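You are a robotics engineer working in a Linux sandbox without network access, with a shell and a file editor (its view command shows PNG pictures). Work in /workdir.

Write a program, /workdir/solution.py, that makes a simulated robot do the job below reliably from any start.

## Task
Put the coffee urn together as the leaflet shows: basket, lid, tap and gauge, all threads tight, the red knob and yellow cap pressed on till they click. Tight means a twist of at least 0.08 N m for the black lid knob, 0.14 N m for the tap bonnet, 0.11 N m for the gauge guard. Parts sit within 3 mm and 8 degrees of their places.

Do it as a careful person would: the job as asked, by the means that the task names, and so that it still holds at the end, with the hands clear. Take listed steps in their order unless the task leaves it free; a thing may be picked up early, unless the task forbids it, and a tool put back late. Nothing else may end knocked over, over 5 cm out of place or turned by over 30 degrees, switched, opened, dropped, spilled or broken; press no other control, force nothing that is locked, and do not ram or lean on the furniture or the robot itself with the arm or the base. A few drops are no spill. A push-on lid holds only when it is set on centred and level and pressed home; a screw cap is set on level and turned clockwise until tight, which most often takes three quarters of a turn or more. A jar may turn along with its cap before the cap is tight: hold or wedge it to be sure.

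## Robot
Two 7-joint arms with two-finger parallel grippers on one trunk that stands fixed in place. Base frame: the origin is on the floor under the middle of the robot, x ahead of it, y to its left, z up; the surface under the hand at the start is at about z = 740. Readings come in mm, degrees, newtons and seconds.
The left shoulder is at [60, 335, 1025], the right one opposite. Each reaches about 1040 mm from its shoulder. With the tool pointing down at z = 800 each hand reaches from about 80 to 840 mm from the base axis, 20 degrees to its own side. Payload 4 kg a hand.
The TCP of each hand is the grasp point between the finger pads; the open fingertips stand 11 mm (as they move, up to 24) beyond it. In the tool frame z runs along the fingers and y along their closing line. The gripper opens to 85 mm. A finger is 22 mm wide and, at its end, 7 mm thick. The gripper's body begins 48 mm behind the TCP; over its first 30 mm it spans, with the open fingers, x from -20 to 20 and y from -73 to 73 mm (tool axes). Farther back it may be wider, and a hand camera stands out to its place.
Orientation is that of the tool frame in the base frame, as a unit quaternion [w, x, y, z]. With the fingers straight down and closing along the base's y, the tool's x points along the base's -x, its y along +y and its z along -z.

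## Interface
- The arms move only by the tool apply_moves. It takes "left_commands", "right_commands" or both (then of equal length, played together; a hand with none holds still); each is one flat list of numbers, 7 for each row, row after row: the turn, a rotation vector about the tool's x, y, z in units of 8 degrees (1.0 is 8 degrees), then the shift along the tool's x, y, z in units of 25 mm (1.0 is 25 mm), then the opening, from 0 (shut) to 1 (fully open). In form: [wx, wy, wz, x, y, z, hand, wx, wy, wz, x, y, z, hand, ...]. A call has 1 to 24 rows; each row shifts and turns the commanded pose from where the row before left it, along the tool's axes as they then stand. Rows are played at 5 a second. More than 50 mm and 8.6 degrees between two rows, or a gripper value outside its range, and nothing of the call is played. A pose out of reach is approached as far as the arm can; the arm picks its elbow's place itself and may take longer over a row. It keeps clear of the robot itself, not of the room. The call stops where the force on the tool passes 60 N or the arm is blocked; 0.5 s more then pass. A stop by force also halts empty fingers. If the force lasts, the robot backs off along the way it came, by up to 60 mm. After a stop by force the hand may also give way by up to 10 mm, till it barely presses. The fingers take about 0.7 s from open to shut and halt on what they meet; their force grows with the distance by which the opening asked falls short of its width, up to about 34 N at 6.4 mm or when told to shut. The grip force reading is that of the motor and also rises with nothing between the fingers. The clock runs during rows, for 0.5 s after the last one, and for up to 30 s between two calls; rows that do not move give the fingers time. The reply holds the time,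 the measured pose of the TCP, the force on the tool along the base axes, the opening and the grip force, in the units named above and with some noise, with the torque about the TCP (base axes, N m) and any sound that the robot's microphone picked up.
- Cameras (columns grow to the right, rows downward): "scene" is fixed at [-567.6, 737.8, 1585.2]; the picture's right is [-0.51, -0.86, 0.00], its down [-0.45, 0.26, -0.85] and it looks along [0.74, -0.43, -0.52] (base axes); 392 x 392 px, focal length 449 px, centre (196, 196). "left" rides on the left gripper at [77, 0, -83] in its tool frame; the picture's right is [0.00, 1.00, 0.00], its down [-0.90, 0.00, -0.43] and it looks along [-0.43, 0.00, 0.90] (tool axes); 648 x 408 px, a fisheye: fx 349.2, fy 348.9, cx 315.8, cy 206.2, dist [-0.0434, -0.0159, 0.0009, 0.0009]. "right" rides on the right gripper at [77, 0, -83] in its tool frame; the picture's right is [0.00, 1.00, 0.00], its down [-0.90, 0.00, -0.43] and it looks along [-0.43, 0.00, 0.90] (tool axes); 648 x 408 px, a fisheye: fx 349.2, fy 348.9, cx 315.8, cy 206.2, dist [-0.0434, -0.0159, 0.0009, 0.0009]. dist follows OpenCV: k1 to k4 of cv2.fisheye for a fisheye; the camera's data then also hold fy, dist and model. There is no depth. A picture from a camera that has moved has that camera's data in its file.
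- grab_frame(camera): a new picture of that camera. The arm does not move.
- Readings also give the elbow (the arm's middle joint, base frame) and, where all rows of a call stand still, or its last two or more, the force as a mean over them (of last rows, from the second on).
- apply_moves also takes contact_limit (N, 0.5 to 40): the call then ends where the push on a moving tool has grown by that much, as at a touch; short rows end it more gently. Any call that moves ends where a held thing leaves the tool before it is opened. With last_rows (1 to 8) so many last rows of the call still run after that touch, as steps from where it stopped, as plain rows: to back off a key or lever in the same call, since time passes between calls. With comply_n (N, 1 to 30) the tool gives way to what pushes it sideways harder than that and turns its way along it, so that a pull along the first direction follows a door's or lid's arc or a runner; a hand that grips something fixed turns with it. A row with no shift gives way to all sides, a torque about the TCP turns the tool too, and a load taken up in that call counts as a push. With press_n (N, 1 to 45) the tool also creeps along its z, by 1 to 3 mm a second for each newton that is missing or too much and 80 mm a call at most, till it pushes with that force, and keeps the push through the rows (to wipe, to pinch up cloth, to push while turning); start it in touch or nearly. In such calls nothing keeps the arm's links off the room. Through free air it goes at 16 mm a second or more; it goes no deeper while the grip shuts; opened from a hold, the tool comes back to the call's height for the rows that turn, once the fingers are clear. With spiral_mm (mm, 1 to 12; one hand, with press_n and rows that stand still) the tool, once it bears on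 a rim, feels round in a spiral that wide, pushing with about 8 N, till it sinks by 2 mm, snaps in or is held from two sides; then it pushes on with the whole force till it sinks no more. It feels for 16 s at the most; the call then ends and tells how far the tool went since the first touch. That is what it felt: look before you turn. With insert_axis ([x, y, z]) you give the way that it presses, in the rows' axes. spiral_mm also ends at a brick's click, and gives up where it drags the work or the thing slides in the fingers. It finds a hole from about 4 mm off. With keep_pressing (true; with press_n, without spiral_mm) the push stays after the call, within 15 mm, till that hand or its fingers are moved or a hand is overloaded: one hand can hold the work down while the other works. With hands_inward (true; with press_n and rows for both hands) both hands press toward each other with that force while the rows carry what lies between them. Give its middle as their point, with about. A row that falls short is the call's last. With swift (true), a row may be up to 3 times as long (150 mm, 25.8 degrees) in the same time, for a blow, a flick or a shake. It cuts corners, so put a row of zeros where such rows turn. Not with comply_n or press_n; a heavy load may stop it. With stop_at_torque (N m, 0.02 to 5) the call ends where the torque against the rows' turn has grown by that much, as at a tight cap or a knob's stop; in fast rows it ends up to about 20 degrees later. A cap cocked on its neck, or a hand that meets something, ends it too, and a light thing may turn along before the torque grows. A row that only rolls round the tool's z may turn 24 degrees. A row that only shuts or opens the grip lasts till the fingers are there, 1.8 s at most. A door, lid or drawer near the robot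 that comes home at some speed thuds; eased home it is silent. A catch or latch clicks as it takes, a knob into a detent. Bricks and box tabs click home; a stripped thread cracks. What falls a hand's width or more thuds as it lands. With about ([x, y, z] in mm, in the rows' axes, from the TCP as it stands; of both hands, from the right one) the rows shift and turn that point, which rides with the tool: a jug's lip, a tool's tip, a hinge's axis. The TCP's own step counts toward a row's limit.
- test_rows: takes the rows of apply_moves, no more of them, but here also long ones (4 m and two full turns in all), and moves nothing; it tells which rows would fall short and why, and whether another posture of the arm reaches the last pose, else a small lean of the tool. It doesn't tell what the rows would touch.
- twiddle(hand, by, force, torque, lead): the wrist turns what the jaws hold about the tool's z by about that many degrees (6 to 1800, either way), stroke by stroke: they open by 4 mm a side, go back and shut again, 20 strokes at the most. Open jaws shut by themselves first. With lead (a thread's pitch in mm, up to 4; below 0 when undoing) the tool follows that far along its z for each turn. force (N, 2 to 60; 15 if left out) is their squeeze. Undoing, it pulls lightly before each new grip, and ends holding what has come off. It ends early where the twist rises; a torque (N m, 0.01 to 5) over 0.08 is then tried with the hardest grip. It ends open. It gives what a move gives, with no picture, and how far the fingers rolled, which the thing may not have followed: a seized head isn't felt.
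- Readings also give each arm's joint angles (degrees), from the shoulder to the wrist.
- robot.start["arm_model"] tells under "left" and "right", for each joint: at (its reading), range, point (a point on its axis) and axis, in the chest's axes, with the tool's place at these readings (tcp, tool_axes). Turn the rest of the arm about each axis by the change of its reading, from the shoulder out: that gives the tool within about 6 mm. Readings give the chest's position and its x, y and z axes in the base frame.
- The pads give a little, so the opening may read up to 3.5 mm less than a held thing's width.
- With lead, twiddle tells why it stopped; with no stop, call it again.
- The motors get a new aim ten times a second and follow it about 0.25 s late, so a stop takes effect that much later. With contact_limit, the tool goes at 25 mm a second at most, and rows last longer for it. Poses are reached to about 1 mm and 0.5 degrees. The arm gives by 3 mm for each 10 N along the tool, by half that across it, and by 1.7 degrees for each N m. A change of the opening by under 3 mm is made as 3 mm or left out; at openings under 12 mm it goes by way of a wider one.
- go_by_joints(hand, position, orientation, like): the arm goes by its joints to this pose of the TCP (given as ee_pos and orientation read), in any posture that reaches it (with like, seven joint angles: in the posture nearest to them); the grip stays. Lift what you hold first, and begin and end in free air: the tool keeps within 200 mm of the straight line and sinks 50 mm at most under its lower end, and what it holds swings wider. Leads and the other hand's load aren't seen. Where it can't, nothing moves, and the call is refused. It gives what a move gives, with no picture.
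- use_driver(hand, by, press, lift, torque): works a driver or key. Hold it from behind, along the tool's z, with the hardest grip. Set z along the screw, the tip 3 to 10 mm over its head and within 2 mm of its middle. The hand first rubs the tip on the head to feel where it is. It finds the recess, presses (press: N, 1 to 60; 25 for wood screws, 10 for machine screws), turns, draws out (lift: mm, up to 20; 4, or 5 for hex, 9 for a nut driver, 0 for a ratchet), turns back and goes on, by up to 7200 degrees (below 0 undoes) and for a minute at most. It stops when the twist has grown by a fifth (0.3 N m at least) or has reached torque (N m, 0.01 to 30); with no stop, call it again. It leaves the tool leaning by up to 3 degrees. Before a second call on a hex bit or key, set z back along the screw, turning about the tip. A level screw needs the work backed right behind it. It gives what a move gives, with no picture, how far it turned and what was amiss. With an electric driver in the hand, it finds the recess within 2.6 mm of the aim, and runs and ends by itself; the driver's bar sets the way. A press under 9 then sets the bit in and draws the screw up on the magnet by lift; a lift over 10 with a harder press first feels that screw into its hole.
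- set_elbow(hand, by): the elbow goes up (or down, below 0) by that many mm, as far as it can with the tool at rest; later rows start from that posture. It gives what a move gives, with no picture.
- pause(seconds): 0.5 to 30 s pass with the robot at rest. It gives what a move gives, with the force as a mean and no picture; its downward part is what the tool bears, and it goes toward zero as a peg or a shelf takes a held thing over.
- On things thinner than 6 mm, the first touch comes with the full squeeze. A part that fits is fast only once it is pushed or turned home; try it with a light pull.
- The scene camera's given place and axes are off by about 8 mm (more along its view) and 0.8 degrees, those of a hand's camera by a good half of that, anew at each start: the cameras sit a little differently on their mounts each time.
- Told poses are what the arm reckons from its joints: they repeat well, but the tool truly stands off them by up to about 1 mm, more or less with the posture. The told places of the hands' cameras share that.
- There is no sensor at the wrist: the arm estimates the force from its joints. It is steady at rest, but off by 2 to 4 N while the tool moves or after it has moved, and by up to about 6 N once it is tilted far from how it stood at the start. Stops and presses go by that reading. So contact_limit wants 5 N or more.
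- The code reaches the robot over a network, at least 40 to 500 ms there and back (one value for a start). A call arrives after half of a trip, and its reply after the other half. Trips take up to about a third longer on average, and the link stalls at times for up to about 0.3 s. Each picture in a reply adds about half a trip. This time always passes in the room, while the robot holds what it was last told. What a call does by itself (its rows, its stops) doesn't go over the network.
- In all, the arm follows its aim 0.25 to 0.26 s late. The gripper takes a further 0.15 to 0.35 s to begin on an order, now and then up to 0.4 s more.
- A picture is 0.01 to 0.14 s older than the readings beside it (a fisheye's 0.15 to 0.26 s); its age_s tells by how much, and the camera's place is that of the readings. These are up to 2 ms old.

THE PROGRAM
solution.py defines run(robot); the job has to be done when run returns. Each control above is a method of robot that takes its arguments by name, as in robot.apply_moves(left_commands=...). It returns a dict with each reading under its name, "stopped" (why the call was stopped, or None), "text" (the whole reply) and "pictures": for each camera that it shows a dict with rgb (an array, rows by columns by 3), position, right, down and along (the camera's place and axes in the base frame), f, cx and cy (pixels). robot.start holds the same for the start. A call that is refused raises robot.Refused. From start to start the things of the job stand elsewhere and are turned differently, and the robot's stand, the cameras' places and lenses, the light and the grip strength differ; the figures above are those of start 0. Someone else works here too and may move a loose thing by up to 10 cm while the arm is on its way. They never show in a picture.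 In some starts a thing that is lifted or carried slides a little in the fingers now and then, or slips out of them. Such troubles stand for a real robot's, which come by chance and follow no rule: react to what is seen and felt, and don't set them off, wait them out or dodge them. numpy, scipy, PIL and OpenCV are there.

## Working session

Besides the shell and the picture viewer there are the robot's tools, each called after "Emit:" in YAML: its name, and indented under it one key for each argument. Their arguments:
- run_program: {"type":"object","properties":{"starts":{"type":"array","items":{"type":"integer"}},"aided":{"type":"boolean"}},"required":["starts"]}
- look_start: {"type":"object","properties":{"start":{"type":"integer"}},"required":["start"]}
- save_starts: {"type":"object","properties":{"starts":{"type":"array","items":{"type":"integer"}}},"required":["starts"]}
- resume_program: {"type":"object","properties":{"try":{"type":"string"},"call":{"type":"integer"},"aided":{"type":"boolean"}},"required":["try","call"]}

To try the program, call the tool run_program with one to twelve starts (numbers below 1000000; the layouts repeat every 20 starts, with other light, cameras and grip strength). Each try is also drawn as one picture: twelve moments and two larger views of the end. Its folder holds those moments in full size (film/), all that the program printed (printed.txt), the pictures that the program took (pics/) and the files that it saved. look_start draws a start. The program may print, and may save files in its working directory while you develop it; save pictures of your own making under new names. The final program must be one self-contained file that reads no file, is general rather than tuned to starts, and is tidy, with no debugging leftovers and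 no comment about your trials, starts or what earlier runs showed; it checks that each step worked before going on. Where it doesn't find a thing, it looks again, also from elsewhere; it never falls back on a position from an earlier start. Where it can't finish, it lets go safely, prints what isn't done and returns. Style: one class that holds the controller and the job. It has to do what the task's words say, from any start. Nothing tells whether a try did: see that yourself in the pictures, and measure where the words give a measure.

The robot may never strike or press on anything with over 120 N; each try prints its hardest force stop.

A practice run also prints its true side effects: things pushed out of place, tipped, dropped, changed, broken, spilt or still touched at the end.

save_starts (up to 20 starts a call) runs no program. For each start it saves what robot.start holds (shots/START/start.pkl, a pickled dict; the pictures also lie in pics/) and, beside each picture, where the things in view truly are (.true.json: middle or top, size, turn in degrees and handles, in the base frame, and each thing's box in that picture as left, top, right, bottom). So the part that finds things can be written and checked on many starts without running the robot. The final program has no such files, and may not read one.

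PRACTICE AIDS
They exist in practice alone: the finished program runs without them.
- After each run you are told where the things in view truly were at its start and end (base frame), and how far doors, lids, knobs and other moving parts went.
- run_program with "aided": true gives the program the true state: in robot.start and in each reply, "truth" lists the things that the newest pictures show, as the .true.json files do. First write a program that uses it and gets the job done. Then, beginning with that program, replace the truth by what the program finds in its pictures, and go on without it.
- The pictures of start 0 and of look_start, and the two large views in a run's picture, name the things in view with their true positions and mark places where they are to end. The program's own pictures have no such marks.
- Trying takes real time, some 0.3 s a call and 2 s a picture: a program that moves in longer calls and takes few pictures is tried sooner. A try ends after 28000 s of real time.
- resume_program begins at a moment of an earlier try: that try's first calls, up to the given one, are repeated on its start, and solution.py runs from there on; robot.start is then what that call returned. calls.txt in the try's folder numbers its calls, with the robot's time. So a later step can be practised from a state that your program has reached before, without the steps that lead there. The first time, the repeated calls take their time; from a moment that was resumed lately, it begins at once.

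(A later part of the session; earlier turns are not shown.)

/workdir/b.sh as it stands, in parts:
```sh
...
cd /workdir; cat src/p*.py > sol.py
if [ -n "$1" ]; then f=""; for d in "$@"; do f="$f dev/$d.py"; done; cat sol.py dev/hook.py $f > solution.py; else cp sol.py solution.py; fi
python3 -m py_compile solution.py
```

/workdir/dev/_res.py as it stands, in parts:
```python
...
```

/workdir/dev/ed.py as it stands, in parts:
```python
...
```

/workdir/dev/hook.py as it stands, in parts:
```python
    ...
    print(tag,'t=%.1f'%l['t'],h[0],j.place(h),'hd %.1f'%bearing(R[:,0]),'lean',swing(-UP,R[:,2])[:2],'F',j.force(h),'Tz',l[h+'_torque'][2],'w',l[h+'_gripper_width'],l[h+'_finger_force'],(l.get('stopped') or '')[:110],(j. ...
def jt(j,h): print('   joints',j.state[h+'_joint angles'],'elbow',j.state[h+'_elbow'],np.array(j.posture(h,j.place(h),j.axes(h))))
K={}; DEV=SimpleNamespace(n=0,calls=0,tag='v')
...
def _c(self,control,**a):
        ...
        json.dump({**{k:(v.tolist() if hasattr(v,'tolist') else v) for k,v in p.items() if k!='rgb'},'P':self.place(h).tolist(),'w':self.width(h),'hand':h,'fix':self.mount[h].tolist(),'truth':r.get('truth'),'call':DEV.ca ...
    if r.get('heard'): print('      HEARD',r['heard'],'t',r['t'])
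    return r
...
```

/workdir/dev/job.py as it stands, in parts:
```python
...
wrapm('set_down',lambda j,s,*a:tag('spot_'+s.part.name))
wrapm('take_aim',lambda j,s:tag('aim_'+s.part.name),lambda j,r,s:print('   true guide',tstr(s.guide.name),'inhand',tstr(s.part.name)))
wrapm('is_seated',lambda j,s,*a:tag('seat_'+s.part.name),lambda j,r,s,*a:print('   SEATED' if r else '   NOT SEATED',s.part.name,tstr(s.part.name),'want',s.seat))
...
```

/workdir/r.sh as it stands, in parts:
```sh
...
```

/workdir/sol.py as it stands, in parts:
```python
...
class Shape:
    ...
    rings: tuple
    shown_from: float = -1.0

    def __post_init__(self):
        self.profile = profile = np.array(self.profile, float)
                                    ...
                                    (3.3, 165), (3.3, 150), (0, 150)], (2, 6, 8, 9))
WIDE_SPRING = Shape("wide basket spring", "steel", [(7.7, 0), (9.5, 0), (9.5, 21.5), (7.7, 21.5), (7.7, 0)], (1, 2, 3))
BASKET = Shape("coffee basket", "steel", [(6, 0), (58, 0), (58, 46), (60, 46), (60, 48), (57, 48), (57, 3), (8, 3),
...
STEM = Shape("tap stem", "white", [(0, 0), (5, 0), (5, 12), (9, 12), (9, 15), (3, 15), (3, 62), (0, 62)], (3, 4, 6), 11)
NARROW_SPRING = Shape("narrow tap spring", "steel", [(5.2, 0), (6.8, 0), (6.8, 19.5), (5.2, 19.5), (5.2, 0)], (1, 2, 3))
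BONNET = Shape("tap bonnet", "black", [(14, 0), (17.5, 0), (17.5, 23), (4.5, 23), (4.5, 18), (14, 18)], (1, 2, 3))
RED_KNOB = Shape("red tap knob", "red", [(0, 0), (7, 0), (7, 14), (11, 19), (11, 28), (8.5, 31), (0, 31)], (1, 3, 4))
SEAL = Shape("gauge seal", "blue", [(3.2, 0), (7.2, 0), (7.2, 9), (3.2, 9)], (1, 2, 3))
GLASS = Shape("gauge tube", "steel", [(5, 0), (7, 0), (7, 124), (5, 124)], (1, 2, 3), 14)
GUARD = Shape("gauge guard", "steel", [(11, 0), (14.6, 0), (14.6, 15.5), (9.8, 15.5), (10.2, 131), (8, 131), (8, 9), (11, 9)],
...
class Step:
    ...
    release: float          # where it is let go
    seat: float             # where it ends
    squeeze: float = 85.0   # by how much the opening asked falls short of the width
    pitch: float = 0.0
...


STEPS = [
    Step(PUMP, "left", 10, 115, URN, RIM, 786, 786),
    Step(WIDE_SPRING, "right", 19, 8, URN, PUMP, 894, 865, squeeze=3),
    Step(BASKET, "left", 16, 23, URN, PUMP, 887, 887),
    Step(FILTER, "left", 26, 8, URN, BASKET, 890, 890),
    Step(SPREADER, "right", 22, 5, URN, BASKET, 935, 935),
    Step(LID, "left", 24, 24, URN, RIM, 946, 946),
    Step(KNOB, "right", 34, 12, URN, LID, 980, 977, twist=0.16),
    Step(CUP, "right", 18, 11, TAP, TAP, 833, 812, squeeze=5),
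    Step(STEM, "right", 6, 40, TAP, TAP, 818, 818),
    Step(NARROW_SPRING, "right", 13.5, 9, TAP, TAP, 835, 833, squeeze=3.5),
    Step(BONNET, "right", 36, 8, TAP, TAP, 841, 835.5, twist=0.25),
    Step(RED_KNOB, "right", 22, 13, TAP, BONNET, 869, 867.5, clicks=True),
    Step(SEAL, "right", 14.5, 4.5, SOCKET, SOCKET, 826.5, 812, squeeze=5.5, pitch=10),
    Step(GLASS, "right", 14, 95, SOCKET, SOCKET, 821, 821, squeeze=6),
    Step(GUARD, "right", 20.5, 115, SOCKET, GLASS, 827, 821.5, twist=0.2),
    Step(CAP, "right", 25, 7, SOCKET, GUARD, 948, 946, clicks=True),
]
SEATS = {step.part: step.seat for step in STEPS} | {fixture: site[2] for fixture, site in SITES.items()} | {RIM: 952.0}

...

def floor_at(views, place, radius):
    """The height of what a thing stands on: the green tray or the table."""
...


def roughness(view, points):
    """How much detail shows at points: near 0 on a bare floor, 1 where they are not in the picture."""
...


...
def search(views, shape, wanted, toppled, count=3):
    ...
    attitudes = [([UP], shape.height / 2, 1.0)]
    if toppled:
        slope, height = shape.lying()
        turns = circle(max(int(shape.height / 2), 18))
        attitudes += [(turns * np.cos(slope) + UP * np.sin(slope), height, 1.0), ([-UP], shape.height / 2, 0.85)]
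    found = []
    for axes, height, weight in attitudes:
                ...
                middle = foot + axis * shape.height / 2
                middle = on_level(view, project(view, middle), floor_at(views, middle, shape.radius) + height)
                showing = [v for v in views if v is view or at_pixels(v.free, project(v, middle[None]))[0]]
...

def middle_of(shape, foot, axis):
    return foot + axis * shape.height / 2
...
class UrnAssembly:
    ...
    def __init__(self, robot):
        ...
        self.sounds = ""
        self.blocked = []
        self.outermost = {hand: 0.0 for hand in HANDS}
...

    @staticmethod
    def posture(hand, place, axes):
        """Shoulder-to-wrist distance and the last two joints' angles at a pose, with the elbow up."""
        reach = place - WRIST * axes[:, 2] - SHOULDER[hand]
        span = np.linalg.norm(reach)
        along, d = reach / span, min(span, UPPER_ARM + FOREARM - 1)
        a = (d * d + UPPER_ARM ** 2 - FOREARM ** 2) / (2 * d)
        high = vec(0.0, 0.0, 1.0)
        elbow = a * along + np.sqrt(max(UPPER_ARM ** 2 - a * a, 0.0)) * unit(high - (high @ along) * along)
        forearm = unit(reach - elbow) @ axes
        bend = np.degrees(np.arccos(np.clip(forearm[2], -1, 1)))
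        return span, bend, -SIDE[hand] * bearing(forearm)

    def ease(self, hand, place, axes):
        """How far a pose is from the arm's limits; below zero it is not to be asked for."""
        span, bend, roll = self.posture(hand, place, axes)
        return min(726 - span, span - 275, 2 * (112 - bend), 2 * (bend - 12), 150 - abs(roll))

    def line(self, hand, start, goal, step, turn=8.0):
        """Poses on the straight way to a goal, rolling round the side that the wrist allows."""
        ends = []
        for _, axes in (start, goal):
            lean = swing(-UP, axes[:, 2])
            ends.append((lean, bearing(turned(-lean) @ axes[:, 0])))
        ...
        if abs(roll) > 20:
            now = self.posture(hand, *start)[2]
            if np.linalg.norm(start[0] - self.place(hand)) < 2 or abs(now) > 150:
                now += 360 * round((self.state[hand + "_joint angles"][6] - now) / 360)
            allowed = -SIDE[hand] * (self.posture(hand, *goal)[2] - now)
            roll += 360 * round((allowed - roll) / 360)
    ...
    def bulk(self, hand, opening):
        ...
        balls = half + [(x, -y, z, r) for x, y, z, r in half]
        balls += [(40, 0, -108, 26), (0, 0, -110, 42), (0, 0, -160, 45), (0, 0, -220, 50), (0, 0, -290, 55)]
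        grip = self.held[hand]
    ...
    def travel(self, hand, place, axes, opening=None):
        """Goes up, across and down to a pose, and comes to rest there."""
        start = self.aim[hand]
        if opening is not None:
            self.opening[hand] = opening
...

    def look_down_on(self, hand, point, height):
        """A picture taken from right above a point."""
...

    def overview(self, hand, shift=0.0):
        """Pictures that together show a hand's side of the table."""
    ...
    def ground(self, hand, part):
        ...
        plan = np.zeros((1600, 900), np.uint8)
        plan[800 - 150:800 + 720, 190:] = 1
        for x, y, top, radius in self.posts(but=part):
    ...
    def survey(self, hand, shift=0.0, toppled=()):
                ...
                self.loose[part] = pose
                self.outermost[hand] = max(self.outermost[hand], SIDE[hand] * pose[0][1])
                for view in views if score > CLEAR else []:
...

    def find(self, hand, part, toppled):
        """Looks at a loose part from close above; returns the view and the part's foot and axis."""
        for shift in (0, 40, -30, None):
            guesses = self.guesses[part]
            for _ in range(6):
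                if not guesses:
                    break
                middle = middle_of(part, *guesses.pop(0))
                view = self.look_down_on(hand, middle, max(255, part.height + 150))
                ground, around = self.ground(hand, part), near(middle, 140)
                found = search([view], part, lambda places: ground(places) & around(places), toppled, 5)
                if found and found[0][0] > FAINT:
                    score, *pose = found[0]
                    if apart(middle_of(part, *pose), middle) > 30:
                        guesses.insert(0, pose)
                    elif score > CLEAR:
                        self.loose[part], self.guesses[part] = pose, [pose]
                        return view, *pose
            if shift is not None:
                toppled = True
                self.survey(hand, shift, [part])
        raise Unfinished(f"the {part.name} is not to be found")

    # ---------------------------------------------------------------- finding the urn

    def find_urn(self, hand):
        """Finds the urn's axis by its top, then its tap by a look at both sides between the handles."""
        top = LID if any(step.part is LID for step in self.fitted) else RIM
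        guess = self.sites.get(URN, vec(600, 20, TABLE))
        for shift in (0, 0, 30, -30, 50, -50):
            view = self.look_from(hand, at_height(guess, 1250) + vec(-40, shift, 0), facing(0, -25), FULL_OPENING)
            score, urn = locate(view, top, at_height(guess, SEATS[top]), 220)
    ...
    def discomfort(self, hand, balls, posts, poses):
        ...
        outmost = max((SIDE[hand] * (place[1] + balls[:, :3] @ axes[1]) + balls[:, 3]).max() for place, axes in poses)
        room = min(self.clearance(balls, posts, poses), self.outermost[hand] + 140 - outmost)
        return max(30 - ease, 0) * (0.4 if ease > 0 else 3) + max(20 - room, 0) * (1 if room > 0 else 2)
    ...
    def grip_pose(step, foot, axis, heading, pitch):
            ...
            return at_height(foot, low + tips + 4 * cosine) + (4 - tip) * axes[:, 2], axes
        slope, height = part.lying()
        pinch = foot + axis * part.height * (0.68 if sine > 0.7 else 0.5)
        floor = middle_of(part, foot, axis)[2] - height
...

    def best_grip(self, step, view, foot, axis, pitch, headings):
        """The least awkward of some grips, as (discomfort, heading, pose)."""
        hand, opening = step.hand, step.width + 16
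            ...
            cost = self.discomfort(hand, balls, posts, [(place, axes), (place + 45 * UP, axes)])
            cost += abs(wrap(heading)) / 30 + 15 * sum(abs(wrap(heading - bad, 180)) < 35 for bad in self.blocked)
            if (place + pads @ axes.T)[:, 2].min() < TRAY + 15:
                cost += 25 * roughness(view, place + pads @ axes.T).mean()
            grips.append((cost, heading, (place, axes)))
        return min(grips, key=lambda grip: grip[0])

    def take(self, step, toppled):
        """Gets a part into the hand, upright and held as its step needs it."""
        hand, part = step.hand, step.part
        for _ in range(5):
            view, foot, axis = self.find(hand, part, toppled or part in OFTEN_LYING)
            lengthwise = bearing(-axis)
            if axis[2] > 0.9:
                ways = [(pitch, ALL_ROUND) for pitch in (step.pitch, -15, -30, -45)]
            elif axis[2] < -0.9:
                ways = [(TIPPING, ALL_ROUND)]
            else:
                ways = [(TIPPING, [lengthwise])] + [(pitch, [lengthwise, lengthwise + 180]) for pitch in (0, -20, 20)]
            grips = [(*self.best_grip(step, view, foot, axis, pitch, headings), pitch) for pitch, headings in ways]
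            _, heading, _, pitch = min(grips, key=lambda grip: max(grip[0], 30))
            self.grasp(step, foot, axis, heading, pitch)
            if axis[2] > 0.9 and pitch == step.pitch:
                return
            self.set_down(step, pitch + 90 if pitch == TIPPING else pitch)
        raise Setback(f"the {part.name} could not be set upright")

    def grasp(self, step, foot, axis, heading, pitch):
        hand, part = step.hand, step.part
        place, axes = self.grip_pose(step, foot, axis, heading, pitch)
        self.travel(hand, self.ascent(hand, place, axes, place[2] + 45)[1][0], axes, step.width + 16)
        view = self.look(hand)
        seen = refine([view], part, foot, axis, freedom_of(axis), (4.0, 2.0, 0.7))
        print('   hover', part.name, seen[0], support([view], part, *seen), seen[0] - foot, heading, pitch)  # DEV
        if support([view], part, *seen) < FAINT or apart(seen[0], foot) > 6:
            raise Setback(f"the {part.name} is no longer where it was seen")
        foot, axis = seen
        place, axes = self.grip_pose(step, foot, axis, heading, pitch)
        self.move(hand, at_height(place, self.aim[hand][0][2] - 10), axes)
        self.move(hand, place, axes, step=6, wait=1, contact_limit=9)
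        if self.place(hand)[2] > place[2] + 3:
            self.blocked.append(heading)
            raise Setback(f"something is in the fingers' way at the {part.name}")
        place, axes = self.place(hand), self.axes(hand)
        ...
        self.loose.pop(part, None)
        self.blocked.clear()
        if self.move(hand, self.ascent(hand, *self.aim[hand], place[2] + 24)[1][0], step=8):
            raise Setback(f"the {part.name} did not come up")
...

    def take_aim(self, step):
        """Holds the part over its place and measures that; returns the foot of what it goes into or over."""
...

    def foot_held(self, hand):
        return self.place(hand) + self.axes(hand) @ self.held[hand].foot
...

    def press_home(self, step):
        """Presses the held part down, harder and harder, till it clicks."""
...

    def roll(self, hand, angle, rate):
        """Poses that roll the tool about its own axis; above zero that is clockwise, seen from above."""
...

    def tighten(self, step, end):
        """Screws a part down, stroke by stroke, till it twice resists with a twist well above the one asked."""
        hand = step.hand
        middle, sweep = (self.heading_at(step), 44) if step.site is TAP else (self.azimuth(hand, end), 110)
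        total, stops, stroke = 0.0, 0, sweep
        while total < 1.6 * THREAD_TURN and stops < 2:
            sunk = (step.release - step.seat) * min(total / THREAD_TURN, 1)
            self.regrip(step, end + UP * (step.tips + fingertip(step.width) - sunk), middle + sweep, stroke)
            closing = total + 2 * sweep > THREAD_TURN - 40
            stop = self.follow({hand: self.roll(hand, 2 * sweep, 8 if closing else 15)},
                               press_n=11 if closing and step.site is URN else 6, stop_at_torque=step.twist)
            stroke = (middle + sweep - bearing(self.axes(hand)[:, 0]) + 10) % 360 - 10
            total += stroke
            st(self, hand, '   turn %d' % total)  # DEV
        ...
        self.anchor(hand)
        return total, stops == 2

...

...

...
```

View /workdir/tmp/a.png

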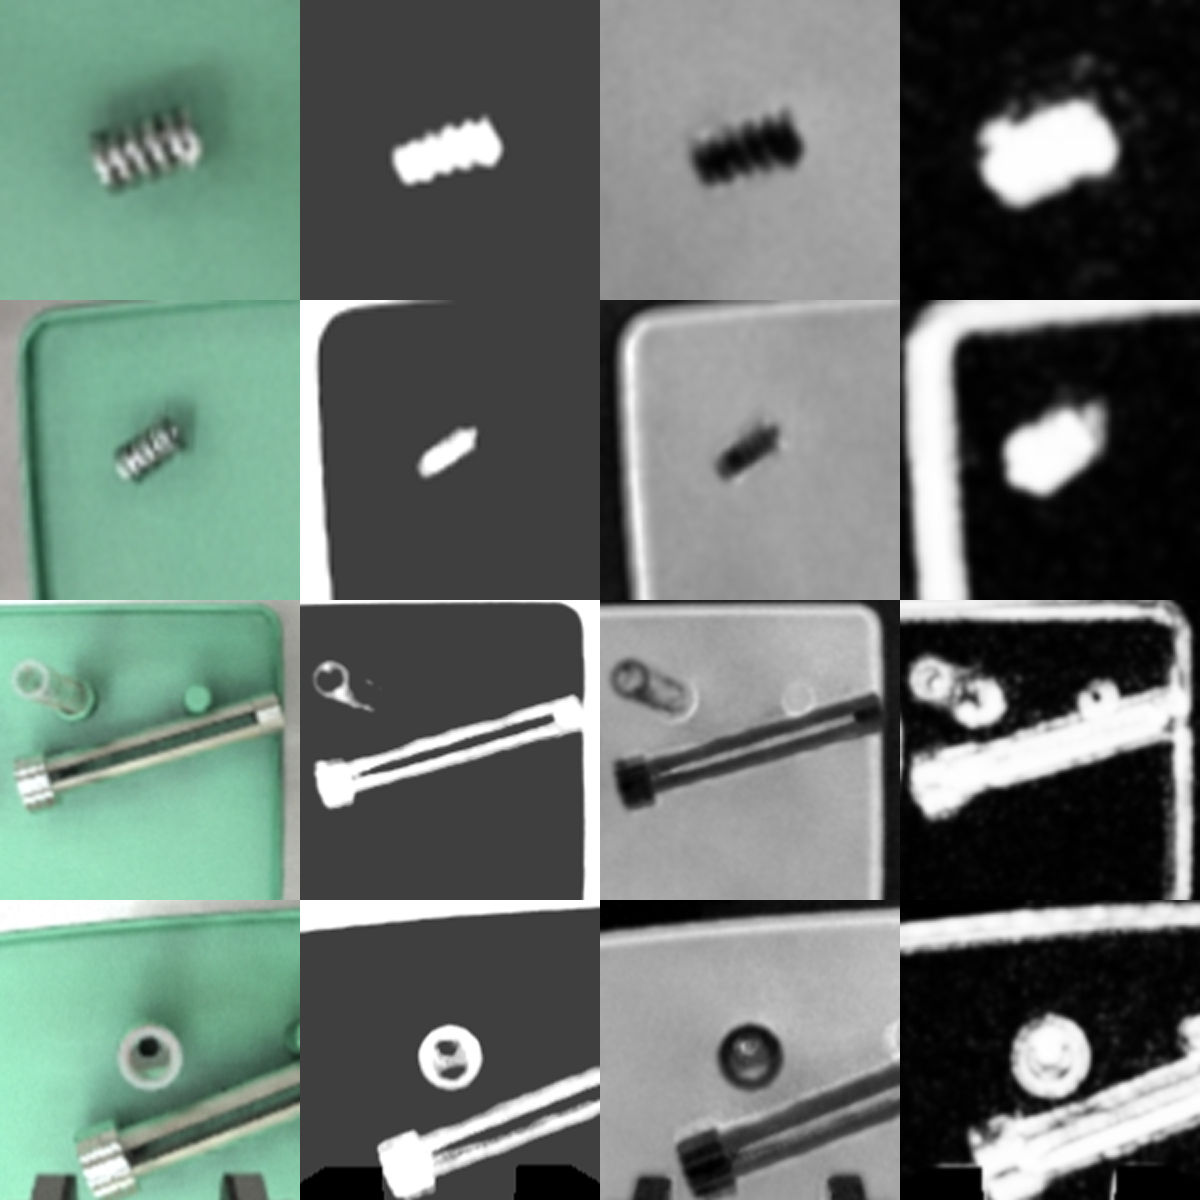

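```bash
cd /workdir && PYTHONPATH=dev:$PYTHONPATH python3 - <<'E'
from ed import *
between(p2,"        else:\n            plain =","        view.maps[colour] =",'''        else:
            tray = np.median(np.append(saturation[green > 0.9], 0.3))
            plain = (1 - green * ramp(saturation / tray, 0.65, 0.9)) * ramp(saturation, 0.6, 0.4)
            light = value / np.percentile(value[view.free], 70)
            fit = {"green": green, "black": ramp(light, 0.8, 0.62), "white": plain * ramp(light, 0.5, 0.75),
                   "steel": 0.25 + 0.75 * cv2.dilate(plain * ramp(value, 0.08, 0.2), np.ones((3, 3))),
                   "mirror": np.ones_like(hue)}[colour]
''')
E
./b.sh; PYTHONPATH=dev:$PYTHONPATH python3 dev/t11.py 2>&1 | grep '^[01]'; cat > dev/t13.py <<'E'
from t11 import *
ims=[]
for s in (40,43,46,49,55):
    run='027_start%d'%s
    f=runviews(run,'*aim_mesh*')[0]; c=vec(*T(runviews(run,'*seat_urn_lid*')[0],'urn lid')['centre'])
    hide(f,FILTER,vec(*T(f,'mesh filter')['centre'])-11*UP,UP); b=locate(f,BASKET,at_height(c,887),9)
    for v in runviews(run,'*aim_urn_lid*'):
        hide(v,LID,vec(*T(v,'urn lid')['centre'])-21.5*UP,UP)
        r=[locate(v,g,at_height(c,SEATS[g]),9) for g in (RIM,SPREADER,BASKET)]
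        print(s,'filter-aim',(b[1]-c)[:2],*['%.2f %s'%(x[0],(x[1]-c)[:2]) for x in r])
    if s in(43,49): ims.append(over(v,[(RIM,r[0][1],UP),(SPREADER,r[1][1],UP,(0,255,255))],size=600))
sheet(ims,2)
E
PYTHONPATH=dev:$PYTHONPATH python3 dev/t13.py
```

```text
096_find_narrow_tap_spring at truth 0.44 edge 0.28 1.00 outl 0.60 1.00 col 0.87 search [(0.42, 0), (0.15, 141), (0.11, 133)]
089_find_narrow_tap_spring at truth 0.46 edge 0.20 1.00 outl 0.71 1.00 col 0.95 search [(0.45, 0), (0.19, 134), (0.14, 140)]
100_over_right at truth 0.00 edge 0.01 0.19 outl 0.00 0.26 col 0.25 search [(0.49, 118), (0.19, 124), (0.12, 133)]
101_over_right at truth 0.40 edge 0.25 1.00 outl 0.56 1.00 col 0.72 search [(0.6, 113), (0.38, 1), (0.14, 135)]
102_over_right at truth 0.43 edge 0.29 1.00 outl 0.57 1.00 col 0.70 search [(0.43, 1), (0.2, 135), (0.08, 115)]
039_over_right at truth 0.05 edge -0.06 0.83 outl 0.17 0.86 col 0.84 search [(0.19, 138), (0.1, 129), (0.04, 101)]
040_over_right at truth 0.33 edge 0.26 1.00 outl 0.40 1.00 col 0.86 search [(0.27, 3), (0.18, 64), (0.15, 24)]
041_over_right at truth 0.32 edge 0.28 0.86 outl 0.40 0.89 col 0.85 search [(0.28, 136), (0.25, 134), (0.24, 3)]
042_over_right at truth 0.35 edge 0.21 1.00 outl 0.49 1.00 col 0.79 search [(0.34, 2), (0.29, 93), (0.25, 128)]
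043_over_right at truth 0.36 edge 0.21 1.00 outl 0.51 1.00 col 0.85 search [(0.35, 1), (0.25, 86), (0.2, 140)]
044_over_right at truth 0.00 edge 0.00 0.00 outl 0.00 0.00 col nan search [(0.08, 138), (0.05, 129), (0.05, 128)]
40 filter-aim [-0.82  0.99] 0.40 [-0.18 -0.77] 0.79 [-0.22 -0.32] 0.30 [ 0.39 -0.63]
43 filter-aim [0.21 0.42] 0.45 [ 0.33 -1.17] 0.81 [ 0.67 -0.54] 0.25 [2.04 0.74]
46 filter-aim [-0.6   3.08] 0.44 [-1.14  1.43] 0.77 [-0.84  2.34] 0.29 [-0.71  1.72]
49 filter-aim [ 1.58 -0.97] 0.31 [ 0.16 -0.44] 0.44 [ 1.92 -0.34] 0.21 [ 0.94 -1.56]
49 filter-aim [ 1.58 -0.97] 0.29 [-0.06 -0.02] 0.46 [ 1.93 -0.08] 0.20 [3.67 0.69]
55 filter-aim [1.98 0.01] 0.41 [0.21 0.03] 0.69 [ 1.88 -0.87] 0.30 [ 2.9  -0.74]
```

View /workdir/tmp/a.png

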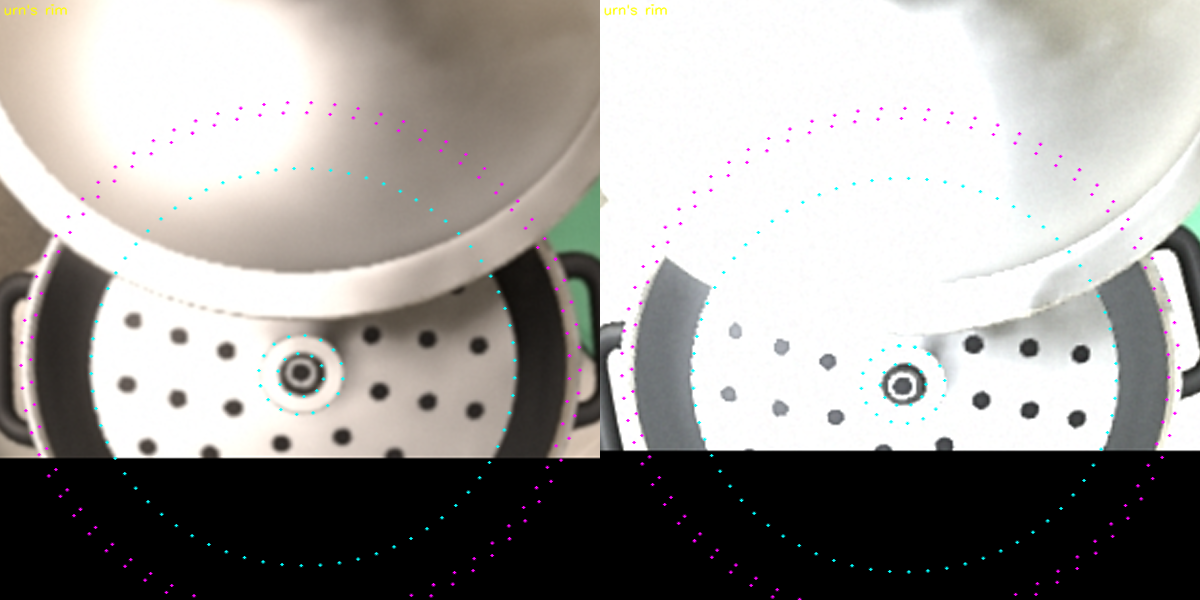

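```bash
cd /workdir && PYTHONPATH=dev:$PYTHONPATH python3 - <<'E'
from ed import *
# ---- parts
sub(p1,"    shown_from: float = -1.0\n","    shown_from: float = -1.0\n    reversible: bool = False\n")
sub(p1,"""(7.7, 21.5), (7.7, 0)], (1, 2, 3))""","""(7.7, 21.5), (7.7, 0)], (1, 2, 3),
                    reversible=True)""")
sub(p1,"""(5.2, 19.5), (5.2, 0)], (1, 2, 3))""","""(5.2, 19.5), (5.2, 0)], (1, 2, 3),
                      reversible=True)""")
sub(p1,"(3.2, 9)], (1, 2, 3))","(3.2, 9)], (1, 2, 3), reversible=True)")
sub(p1,"(5, 124)], (1, 2, 3), 14)","(5, 124)], (1, 2, 3), 14, reversible=True)")
sub(p1,"""    squeeze: float = 85.0""","""    slack: float = 2.2      # how far above that it may stop, being past all that it could catch on
    squeeze: float = 85.0""")
between(p1,"STEPS = [","SEATS =",'''STEPS = [
    Step(PUMP, "left", 10, 115, URN, RIM, 786, 786, 8),
    Step(WIDE_SPRING, "right", 19, 8, URN, PUMP, 894, 865, 20, squeeze=3),
    Step(BASKET, "left", 16, 23, URN, PUMP, 887, 887, 20),
    Step(FILTER, "left", 26, 8, URN, BASKET, 890, 890, 15),
    Step(SPREADER, "right", 22, 5, URN, BASKET, 935, 935, 8),
    Step(LID, "left", 24, 24, URN, RIM, 946, 946, 3),
    Step(KNOB, "right", 34, 12, URN, LID, 980, 977, 4.5, twist=0.18),
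    Step(CUP, "right", 18, 11, TAP, TAP, 833, 812, 6, squeeze=5),
    Step(STEM, "right", 6, 40, TAP, TAP, 818, 818, 5),
    Step(NARROW_SPRING, "right", 13.5, 9, TAP, TAP, 835, 833, 5, squeeze=3.5),
    Step(BONNET, "right", 36, 8, TAP, TAP, 841, 835.5, twist=0.25),
    Step(RED_KNOB, "right", 22, 13, TAP, BONNET, 869, 867.5, 6, clicks=True),
    Step(SEAL, "right", 14.5, 4.5, SOCKET, SOCKET, 826.5, 812, squeeze=5.5, pitch=10),
    Step(GLASS, "right", 14, 95, SOCKET, SOCKET, 821, 821, 4, squeeze=6),
    Step(GUARD, "right", 20.5, 115, SOCKET, GLASS, 827, 821.5, twist=0.2),
    Step(CAP, "right", 25, 7, SOCKET, GUARD, 948, 946, clicks=True),
]
''')
sub(p1,"    seat: float             # where it ends\n    slack: float = 2.2      # how far above that it may stop","    seat: float             # where it ends\n    slack: float = 2.2      # how far above its release it may stop")
# ---- vision
between(p2,"def floor_at","def roughness",'''def floor_at(views, shape, foot, axis):
    """The height of what a thing stands on: the green tray or the table."""
    green = []
    for view in views:
        pixels = project(view, foot + outline_cue(view, shape, foot, axis)[1][1])
        places = on_level(view, pixels, TRAY)
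        beside = np.any([near(middle, radius + 25)(places) for middle, radius in shape.slices(foot, axis)], 0)
        green += list(sample(colour_map(view, "green"), pixels)[beside & at_pixels(view.free, pixels)])
    return TRAY if sum(green) > 0.35 * len(green) else TABLE


''')
sub(p2,"floor_at(views, middle, shape.radius)","floor_at([view], shape, foot, axis)")
sub(p2,"""    if toppled:
        slope""","""    if toppled and shape.radius < 30:
        slope""")
sub(p2,"""        attitudes += [(turns * np.cos(slope) + UP * np.sin(slope), height, 1.0), ([-UP], shape.height / 2, 0.85)]
""","""        attitudes.append((turns * np.cos(slope) + UP * np.sin(slope), height, 1.0))
        if not shape.reversible:
            attitudes.append(([-UP], shape.height / 2, 0.85))
""")
sub(p2,"def middle_of",'''def confirm(views, shape, foot, axis):
    """How well two pictures both bear out a pose, at the height that they give it, as (support, foot, axis)."""
    free = refine(views, shape, foot, axis, [*freedom_of(axis), SHIFTS[2]], (3.0, 1.5, 0.7))
    rise = free[0][2] - foot[2]
    pose = free if 3.5 < rise < 15 or (rise < -3.5 and foot[2] > TABLE + 4) else refine(views, shape, foot, axis, freedom_of(axis))
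    low, high = sorted(support([view], shape, *pose) for view in views)
    return min((low + high) / 2, 1.5 * low), *pose


def middle_of''')
# ---- arm
sub(p3,"self.blocked = []","self.misses = []")
between(p3,"    @staticmethod\n    def posture","    def line",'''    @staticmethod
    def posture(hand, place, axes):
        """The arm at a pose with its elbow up: the shoulder-to-wrist span, the last two joints' angles, the elbow."""
        reach = place - WRIST * axes[:, 2] - SHOULDER[hand]
        span = np.linalg.norm(reach)
        along, d = reach / span, min(span, UPPER_ARM + FOREARM - 1)
        a = (d * d + UPPER_ARM ** 2 - FOREARM ** 2) / (2 * d)
        elbow = a * along + np.sqrt(max(UPPER_ARM ** 2 - a * a, 0.0)) * unit(UP - along[2] * along)
        forearm = unit(reach - elbow) @ axes
        return SimpleNamespace(span=span, bend=np.degrees(np.arccos(np.clip(forearm[2], -1, 1))),
                               roll=-SIDE[hand] * bearing(forearm), elbow=SHOULDER[hand] + elbow)

    def ease(self, hand, place, axes):
        """How far a pose is from the arm's limits; below zero it is not to be asked for."""
        arm = self.posture(hand, place, axes)
        return min(726 - arm.span, arm.span - 275, 2 * (106 - arm.bend), 2 * (arm.bend - 15), 125 - abs(arm.roll))

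    def raise_elbow(self, hand):
        """Brings the elbow back up if it has swung aside, where it could meet the room."""
        if self.posture(hand, self.place(hand), self.axes(hand)).elbow[2] - self.state[hand + "_elbow"][2] > 30:
            self.call("set_elbow", hand=hand, by=400)

''')
sub(p3,"self.posture(hand, *start)[2]","self.posture(hand, *start).roll")
sub(p3,"self.posture(hand, *goal)[2]","self.posture(hand, *goal).roll")
sub(p3,"(0, 0, -220, 50), (0, 0, -290, 55)]","(0, 0, -220, 55), (0, 0, -300, 85)]")
sub(p3,'''comes to rest there."""
        start = self.aim[hand]''','''comes to rest there."""
        self.raise_elbow(hand)
        start = self.aim[hand]''')
# ---- looking
between(p4,"    def look_down_on","    def overview",'''    def look_down_on(self, hand, point, height, aside=0.0):
        """A picture taken from above a point, or from so far to its freer side."""
        ahead = self.azimuth(hand, point)
        pitch = np.interp(apart(point, SHOULDER[hand]), (300, 450, 750), (0, -12, -30))
        axes, balls, posts = facing(ahead, pitch), self.bulk(hand, FULL_OPENING), self.posts()
        eye = at_height(point + (25 + pitch) * height / 150 * toward(ahead), TRAY + height)
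        for lift in range(0, 200, 20):
            for offset in (SIDE[hand] * -aside * toward(ahead + 90), -aside * toward(ahead)):
                place = self.within_reach(hand, eye + offset + lift * UP - axes @ CAMERA_PLACE, axes)
                if self.clearance(balls, posts, [(place, axes)]) > 15:
                    self.travel(hand, place, axes)
                    return self.look(hand)
        raise Setback("there is no room for a look")

''')
between(p4,"    def find(self","    # ---------------------------------------------------------------- finding the urn",'''    def find(self, hand, part, toppled):
        """Looks at a loose part from two places close above it; returns a view and the part's foot and axis."""
        height = max(255, part.height + 150)
        for shift, least in ((0, CLEAR), (40, CLEAR), (-30, (CLEAR + FAINT) / 2), (None, FAINT)):
            guesses = self.guesses[part]
            for _ in range(6):
                if not guesses:
                    break
                middle = middle_of(part, *guesses.pop(0))
                views = [self.look_down_on(hand, middle, height, aside) for aside in (100, 0)]
                ground, around = self.ground(hand, part), near(middle, 140)
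                found = search(views[1:], part, lambda places: ground(places) & around(places), toppled, 5)
                found = [confirm(views, part, *pose) for score, *pose in found[:3] if score > FAINT / 2]
                found = [(score - 0.06 * len(self.misses_at(pose[0])), pose) for score, *pose in found]
                score, pose = max(found, key=lambda entry: entry[0], default=(0, None))
                print('   confirm', [round(f[0], 2) for f in found])  # DEV
                if score > FAINT / 2 and apart(middle_of(part, *pose), middle) > 40:
                    guesses.insert(0 if score > FAINT else len(guesses), pose)
                elif score > least:
                    self.loose[part], self.guesses[part] = pose, [pose]
                    return views[1], *pose
            if shift is not None:
                toppled = True
                self.survey(hand, shift, [part])
        raise Unfinished(f"the {part.name} is not to be found")

    def misses_at(self, foot):
        """The headings with which the present part was tried for in vain at a place."""
        return [heading for place, heading in self.misses if apart(place, foot) < 10]

''')
sub(p4,"SIDE[hand] * pose[0][1])","SIDE[hand] * middle_of(part, *pose)[1])")
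sub(p4,"plan[800 - 150:800 + 720, 190:] = 1","plan[800 - 150:800 + 720, 150:870] = 1")
# ---- taking
sub(p5,"self.outermost[hand] + 140 - outmost","self.outermost[hand] + 125 - outmost")
between(p5,"        slope, height = part.lying()\n        pinch","    def best_grip",'''        middle = middle_of(part, foot, axis)
        lowest = middle[2] - part.lying()[1] + 1.5 + 11 * sine
        if pitch != TIPPING:
            return middle + (min((middle[2] - lowest) / cosine, 12) - tip) * axes[:, 2], axes
        pinch = foot + axis * (max(0.68 * part.height, min(14, part.height - 1)) - 11 * cosine)
        return at_height(pinch, max(lowest, pinch[2] - 4)) - tip * axes[:, 2], axes

''')
sub(p5,'''for bad in self.blocked)''','''for bad in self.misses_at(foot))''')
between(p5,"    def take(self","    def grasp",'''    def take(self, step, toppled):
        """Gets a part into the hand, upright and held as its step needs it."""
        hand, part = step.hand, step.part
        for _ in range(5):
            view, foot, axis = self.find(hand, part, toppled or part in OFTEN_LYING)
            lengthwise = bearing(-axis)
            if axis[2] > 0.9:
                ways = [(foot, axis, pitch, ALL_ROUND) for pitch in (step.pitch, -15, -30, -45)]
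            elif axis[2] < -0.9:
                ways = [(foot, axis, TIPPING, ALL_ROUND)]
            else:
                ways = [(foot, axis, TIPPING, [lengthwise])]
                ways += [(foot + axis * part.height, -axis, TIPPING, [lengthwise + 180])] * part.reversible
                ways += [(foot, axis, pitch, [lengthwise, lengthwise + 180]) for pitch in (0, -20, 20)]
            grips = [(*self.best_grip(step, view, *way), *way[:3]) for way in ways]
            print('   grips', [round(g[0]) for g in grips])  # DEV
            _, heading, foot, axis, pitch = min(grips, key=lambda grip: max(grip[0], 30))
            self.misses.append((foot, heading))
            self.grasp(step, foot, axis, heading, pitch)
            self.misses.clear()
            if axis[2] > 0.9 and pitch == step.pitch:
                return
            if pitch == TIPPING:
                pitch = pitch + 90 if axis[2] < -0.9 else self.upright_pitch(hand)
            self.set_down(step, pitch)
            toppled = True
        raise Setback(f"the {part.name} could not be set upright")

    def upright_pitch(self, hand):
        """The tool's pitch at which the held part is upright."""
        x, _, z = self.held[hand].axis
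        return float(np.degrees(np.arctan2(-x, -z)))

''')
sub(p5,"as (discomfort, heading, pose)","as (discomfort, heading)")
sub(p5,"""            grips.append((cost, heading, (place, axes)))
        return min(grips, key=lambda grip: grip[0])""","""            grips.append((cost, heading))
        return min(grips)""")
sub(p5,"""        if support([view], part, *seen) < FAINT or apart(seen[0], foot) > 6:
            raise""","""        if agreement(view, part, *seen, cue=cue_for(axis))[0] < 0.15 or apart(seen[0], foot) > 6:
            raise""")
sub(p5,"support([view], part, *seen), seen[0] - foot","agreement(view, part, *seen, cue=cue_for(axis))[0], seen[0] - foot")
sub(p5,"            self.blocked.append(heading)\n","",5)
sub(p5,"        self.blocked.clear()\n","")
sub(p5,"self.blocked = []","self.misses.clear()")
sub(p5,"""        self.move(hand, place, axes, step=6, wait=1, contact_limit=9)
""","""        self.move(hand, place, axes, step=6, wait=1, contact_limit=9)
        st(self, hand, '   down %s' % (self.place(hand) - place))  # DEV
""")
# ---- fitting
between(p5,"    def take_aim","    def foot_held",'''    def sight_guide(self, step, view):
        """Where a view shows that which a part goes into or over, or None if it is not near its known place."""
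        site, guide = self.sites[step.site], step.guide
        score, foot = locate(view, guide, at_height(site, SEATS[guide]), 9)
        print('   aim', step.part.name, guide.name, round(score, 2), foot, foot - site)  # DEV
        return at_height(foot, site[2]) if score > (FAINT if apart(foot, site) < 3 else CLEAR) else None

    def measure_rim(self, step):
        """Measures the urn's rim before the lid is fetched, which will hide most of it."""
        self.travel(step.hand, at_height(self.sites[URN], 1030), facing(self.heading_at(step)), FULL_OPENING)
        foot = self.sight_guide(step, self.look(step.hand))
        if foot is None:
            self.sites_in_doubt = True
            raise Setback("the urn is not where it was")
        self.sites[URN] = foot

    def take_aim(self, step):
        """Holds the part over its place and measures that; returns where its foot is to be let go."""
        hand, part, grip = step.hand, step.part, self.held[step.hand]
        for gap in (55, 80):
            site, axes = self.sites[step.site], facing(self.heading_at(step), self.upright_pitch(hand))
            depth = grip.foot[2] - CAMERA_PLACE[2]
            back = max(CAMERA_PLACE[0] + 12 - (CAMERA_PLACE[0] - part.radius) * (depth + gap) / depth, 0)
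            place = at_height(site - back * axes[:, 0], self.entry_height(step) + gap) - axes @ grip.foot
            self.travel(hand, self.within_reach(hand, place, axes), axes)
            view = self.look(hand)
            self.check_grip(step, view)
            hide(view, part, view.place + view.axes @ grip.foot, view.axes @ grip.axis)
            foot = self.sight_guide(step, view)
            if foot is not None:
                if step.guide is step.site or apart(foot, site) > 3.5:
                    self.sites[step.site] = foot
                return at_height(self.sites[URN] if part is LID else foot, step.release)
        self.sites_in_doubt = True
        raise Setback(f"the {step.guide.name} is not where it was")

    def check_grip(self, step, view):
        """Notes how far the held part has slid or turned between the fingers."""
        def fit(slide, tilt):
            turn = turned([0, tilt, 0])
            foot, axis = pad + turn @ (grip.foot - pad - slide * grip.axis), turn @ grip.axis
            return agreement(view, step.part, view.place + view.axes @ foot, view.axes @ axis, 1.2)[0], foot, axis

        grip = self.held[step.hand]
        if abs(self.width(step.hand) - grip.width) > 1.5:
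            raise Setback(f"the {step.part.name} has left its place in the fingers")
        pad = UP * (fingertip(grip.width) - 5)
        kept = fit(0, 0)[0]
        score, foot, axis = max((fit(slide, tilt) for tilt in range(-12, 13, 2)
                                 for slide in np.arange(-5, step.part.height - step.tips, 1.0)), key=lambda entry: entry[0])
        print('   grip', step.part.name, round(kept, 2), round(score, 2), foot - grip.foot, swing(grip.axis, axis)[1])  # DEV
        if score > max(2 * kept, 0.27):
            print('   ADOPTED')  # DEV
            grip.foot, grip.axis = foot, axis

    def insert(self, step):
        """Lowers the held part into its place, feeling for the way where it meets a rim; returns that place."""
        hand, grip = step.hand, self.held[step.hand]
        for spread in (1.0, 2.0):
            end = self.take_aim(step)
            entry, axes = at_height(end, self.entry_height(step)), facing(self.heading_at(step), self.upright_pitch(hand))
            offset = axes @ grip.foot
            self.move(hand, entry + 25 * UP - offset, axes)
            self.move(hand, entry + 8 * UP - offset, step=9, wait=1)
            offset = at_height(self.foot_held(hand) - self.aim[hand][0], offset[2])
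            shifts = spread * (1 + step.part.radius / 100) * circle(int(2 + 2 * spread))
            for count, shift in enumerate([0 * UP, 0 * UP, *shifts]):
                if count:
                    self.move(hand, at_height(end + shift, self.foot_held(hand)[2] + 3) - offset, axes, wait=1)
                self.move(hand, end + shift - offset - (0 if step.part is WIDE_SPRING else 3) * UP, step=4,
                          contact_limit=9 if count else 6)
                st(self, hand, '   lower %s %s' % (step.part.name, self.foot_held(hand) - end))  # DEV
                if abs(self.width(hand) - grip.width) > 2:
                    raise Setback(f"the {step.part.name} has left the fingers")
                if self.foot_held(hand)[2] < end[2] + (step.slack if count else 2.2):
                    return end
            self.move(hand, entry + 20 * UP - offset, axes, step=10)
        self.set_down(step, self.upright_pitch(hand))
        raise Setback(f"the {step.part.name} does not go into its place")

''')
between(p5,"    def press_home","    def roll",'''    def press(self, hand, forces):
        """Presses down harder and harder till there is a click; tells whether there was one."""
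        for force in forces:
            if "snap" not in self.sounds and "click" not in self.sounds:
                self.stay(hand, 5, press_n=force)
                st(self, hand, '   press %d' % force)  # DEV
        return "snap" in self.sounds or "click" in self.sounds

    def poise(self, hand, point, heading):
        """Brings the shut fingertips to just above a point."""
        self.travel(hand, point + (fingertip(0) + 25) * UP, facing(heading))
        self.set_jaws(hand, 0)
        self.move(hand, point + (fingertip(0) + 6) * UP, step=7, wait=1)

    def press_home(self, step, end):
        """Presses the held part on: gently in the fingers, then from above while the left hand holds the urn down."""
        clicked = self.press("right", (12, 19))
        self.let_go(step, 45)
        if clicked:
            return
        outward = self.heading_at(step)
        self.poise("right", end + step.part.height * UP, outward)
        self.poise("left", at_height(self.sites[URN] - 58 * toward(outward), SEATS[LID] + 16), outward + 90)
        self.stay("left", 6, press_n=16, keep_pressing=True)
        st(self, 'left', '   steady')  # DEV
        clicked = self.press("right", (25, 31, 38, 45, 45))
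        st(self, 'left', '   steady')  # DEV
        for hand in ("right", "left"):
            self.anchor(hand)
            self.move(hand, self.place(hand) + 35 * UP, step=12, wait=1)
        self.park("left")
        self.set_jaws("right", step.width + 14)
        if not clicked:
            raise Unfinished(f"the {step.part.name} does not click")

''')
between(p5,"    def tighten","    def recover",'''    def tighten(self, step, end):
        """Screws a part down, stroke by stroke, till it resists three times running with a twist well above
        the one asked. The twist is read too roughly for one such stop to be trusted."""
        hand, part = step.hand, step.part
        middle, sweep = (self.heading_at(step), 44) if step.site is TAP else (self.azimuth(hand, end), 110)
        self.held[hand] = None
        total, stops, stroke = 0.0, 0, sweep
        while stops < 3:
            if total > 2.2 * THREAD_TURN:
                raise Unfinished(f"the {part.name} does not come tight")
            sunk = (step.release - step.seat) * min(total / THREAD_TURN, 1)
            self.regrip(step, end + UP * (step.tips + fingertip(step.width) - sunk), middle + sweep, stroke)
            left = THREAD_TURN - 40 - total
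            if left > 15:
                stop = self.follow({hand: self.roll(hand, min(2 * sweep, left), 15)}, press_n=7, stop_at_torque=0.4)
            else:
                stop = self.follow({hand: self.roll(hand, 88, 4)}, press_n=11 if part is KNOB or left < -150 else 7,
                                   stop_at_torque=step.twist)
            stroke = (middle + sweep - bearing(self.axes(hand)[:, 0]) + 10) % 360 - 10
            total += stroke
            st(self, hand, '   turn %d' % total)  # DEV
            stops = stops + 1 if stop and stroke < 30 else 0
        self.anchor(hand)
        self.let_go(step, 60)
        if total < THREAD_TURN - 60:
            raise Unfinished(f"the {part.name} binds on its thread")

    def is_seated(self, step, end):
        """Whether the part is seen in its place, from where the hand is or else from straight above."""
        foot = at_height(end, step.seat)
        scores = [locate(self.look(step.hand), step.part, foot, 4)[0]]
        scores.append(locate(self.look_down_on(step.hand, foot, step.seat + step.part.height + 200 - TRAY), step.part, foot, 4)[0])
        print('   seat', step.part.name, np.array(scores))  # DEV
        return True

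''')
between(p5,"                if not self.held[hand]:\n                    self.take","                if self.is_seated",'''                if not self.held[hand]:
                    if part is LID:
                        self.measure_rim(step)
                    self.take(step, disturbed)
                disturbed = True
                self.sounds = ""
                end = self.insert(step)
                if step.clicks:
                    self.press_home(step, end)
                elif step.twist:
                    self.tighten(step, end)
                else:
                    self.let_go(step, max(60, self.entry_height(step) + 25 - step.release - step.tips))
''')
sub(job,"wrapm('take_aim'","wrapm('measure_rim',lambda j,s:tag('rim'))\nwrapm('take_aim'")
sub('dev/hook.py',"np.array(j.posture(h,j.place(h),j.axes(h)))","j.posture(h,j.place(h),j.axes(h))")
sub('dev/hook.py',"    if r.get('heard')","    if control=='set_elbow': print('      ELBOW raised',a['hand'],r['t'])\n    if r.get('heard')")
E
./r.sh; grep -n "blocked\|posture(" sol.py
```

```text
719:    def posture(hand, place, axes):
732:        arm = self.posture(hand, place, axes)
737:        if self.posture(hand, self.place(hand), self.axes(hand)).elbow[2] - self.state[hand + "_elbow"][2] > 30:
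749:            now = self.posture(hand, *start).roll
752:            allowed = -SIDE[hand] * (self.posture(hand, *goal).roll - now)
```

```bash
cd /workdir && PYTHONPATH=dev:$PYTHONPATH python3 - <<'E'
from ed import *
sub(p4,"""            for offset in (SIDE[hand] * -aside * toward(ahead + 90), -aside * toward(ahead)):
""","""            for offset in np.outer([-SIDE[hand], SIDE[hand]], aside * toward(ahead + 90)):
""")
E
./r.sh; cat > dev/t14.py <<'E'
from t11 import *
for run,pat,p,top in [('027_start55','*_coffee_basket',BASKET,False),('027_start40','11[01]*guard',GUARD,True),('027_start46','09[34]*spring',NARROW_SPRING,True),('027_start49','10[89]*gauge_tube',GLASS,False),('027_start46','10[67]*spring',NARROW_SPRING,True)]:
    V=[v for v in runviews(run,pat) if 'find' in v.path or 'hover' in v.path]; V.sort(key=lambda v:'find' in v.path); V=V[-2:]
    c=V[1].eye; t0=time.time()
    r=search(V[1:],p,near(c,140),top,5)
    print(p.name,[(round(s,2),f.round(1),round(confirm(V,p,f,a)[0],2)) for s,f,a in r[:2]],'%.1fs'%(time.time()-t0))
E
PYTHONPATH=dev:$PYTHONPATH python3 dev/t14.py
```

```text
coffee basket [(0.65, array([536.2, 251.5, 745. ]), 0.49), (0.12, array([545.6, 243.7, 745. ]), 0.49)] 0.3s
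gauge guard [(0.62, array([ 493.6, -449.8,  755.1]), 0.62), (0.12, array([ 657.2, -548.4,  755.1]), 0.08)] 2.6s
narrow tap spring [(0.6, array([ 228.4, -474.3,  746.8]), 0.55), (0.32, array([ 211.1, -571.5,  746.8]), 0.05)] 0.8s
gauge tube [(0.79, array([ 639.7, -380.6,  745. ]), 0.4), (0.06, array([ 624.1, -429.5,  745. ]), -0.07)] 0.3s
narrow tap spring [(0.59, array([793.5,  23.2, 740. ]), 0.11), (0.54, array([901.8,  55.9, 740. ]), -0.0)] 0.9s
```

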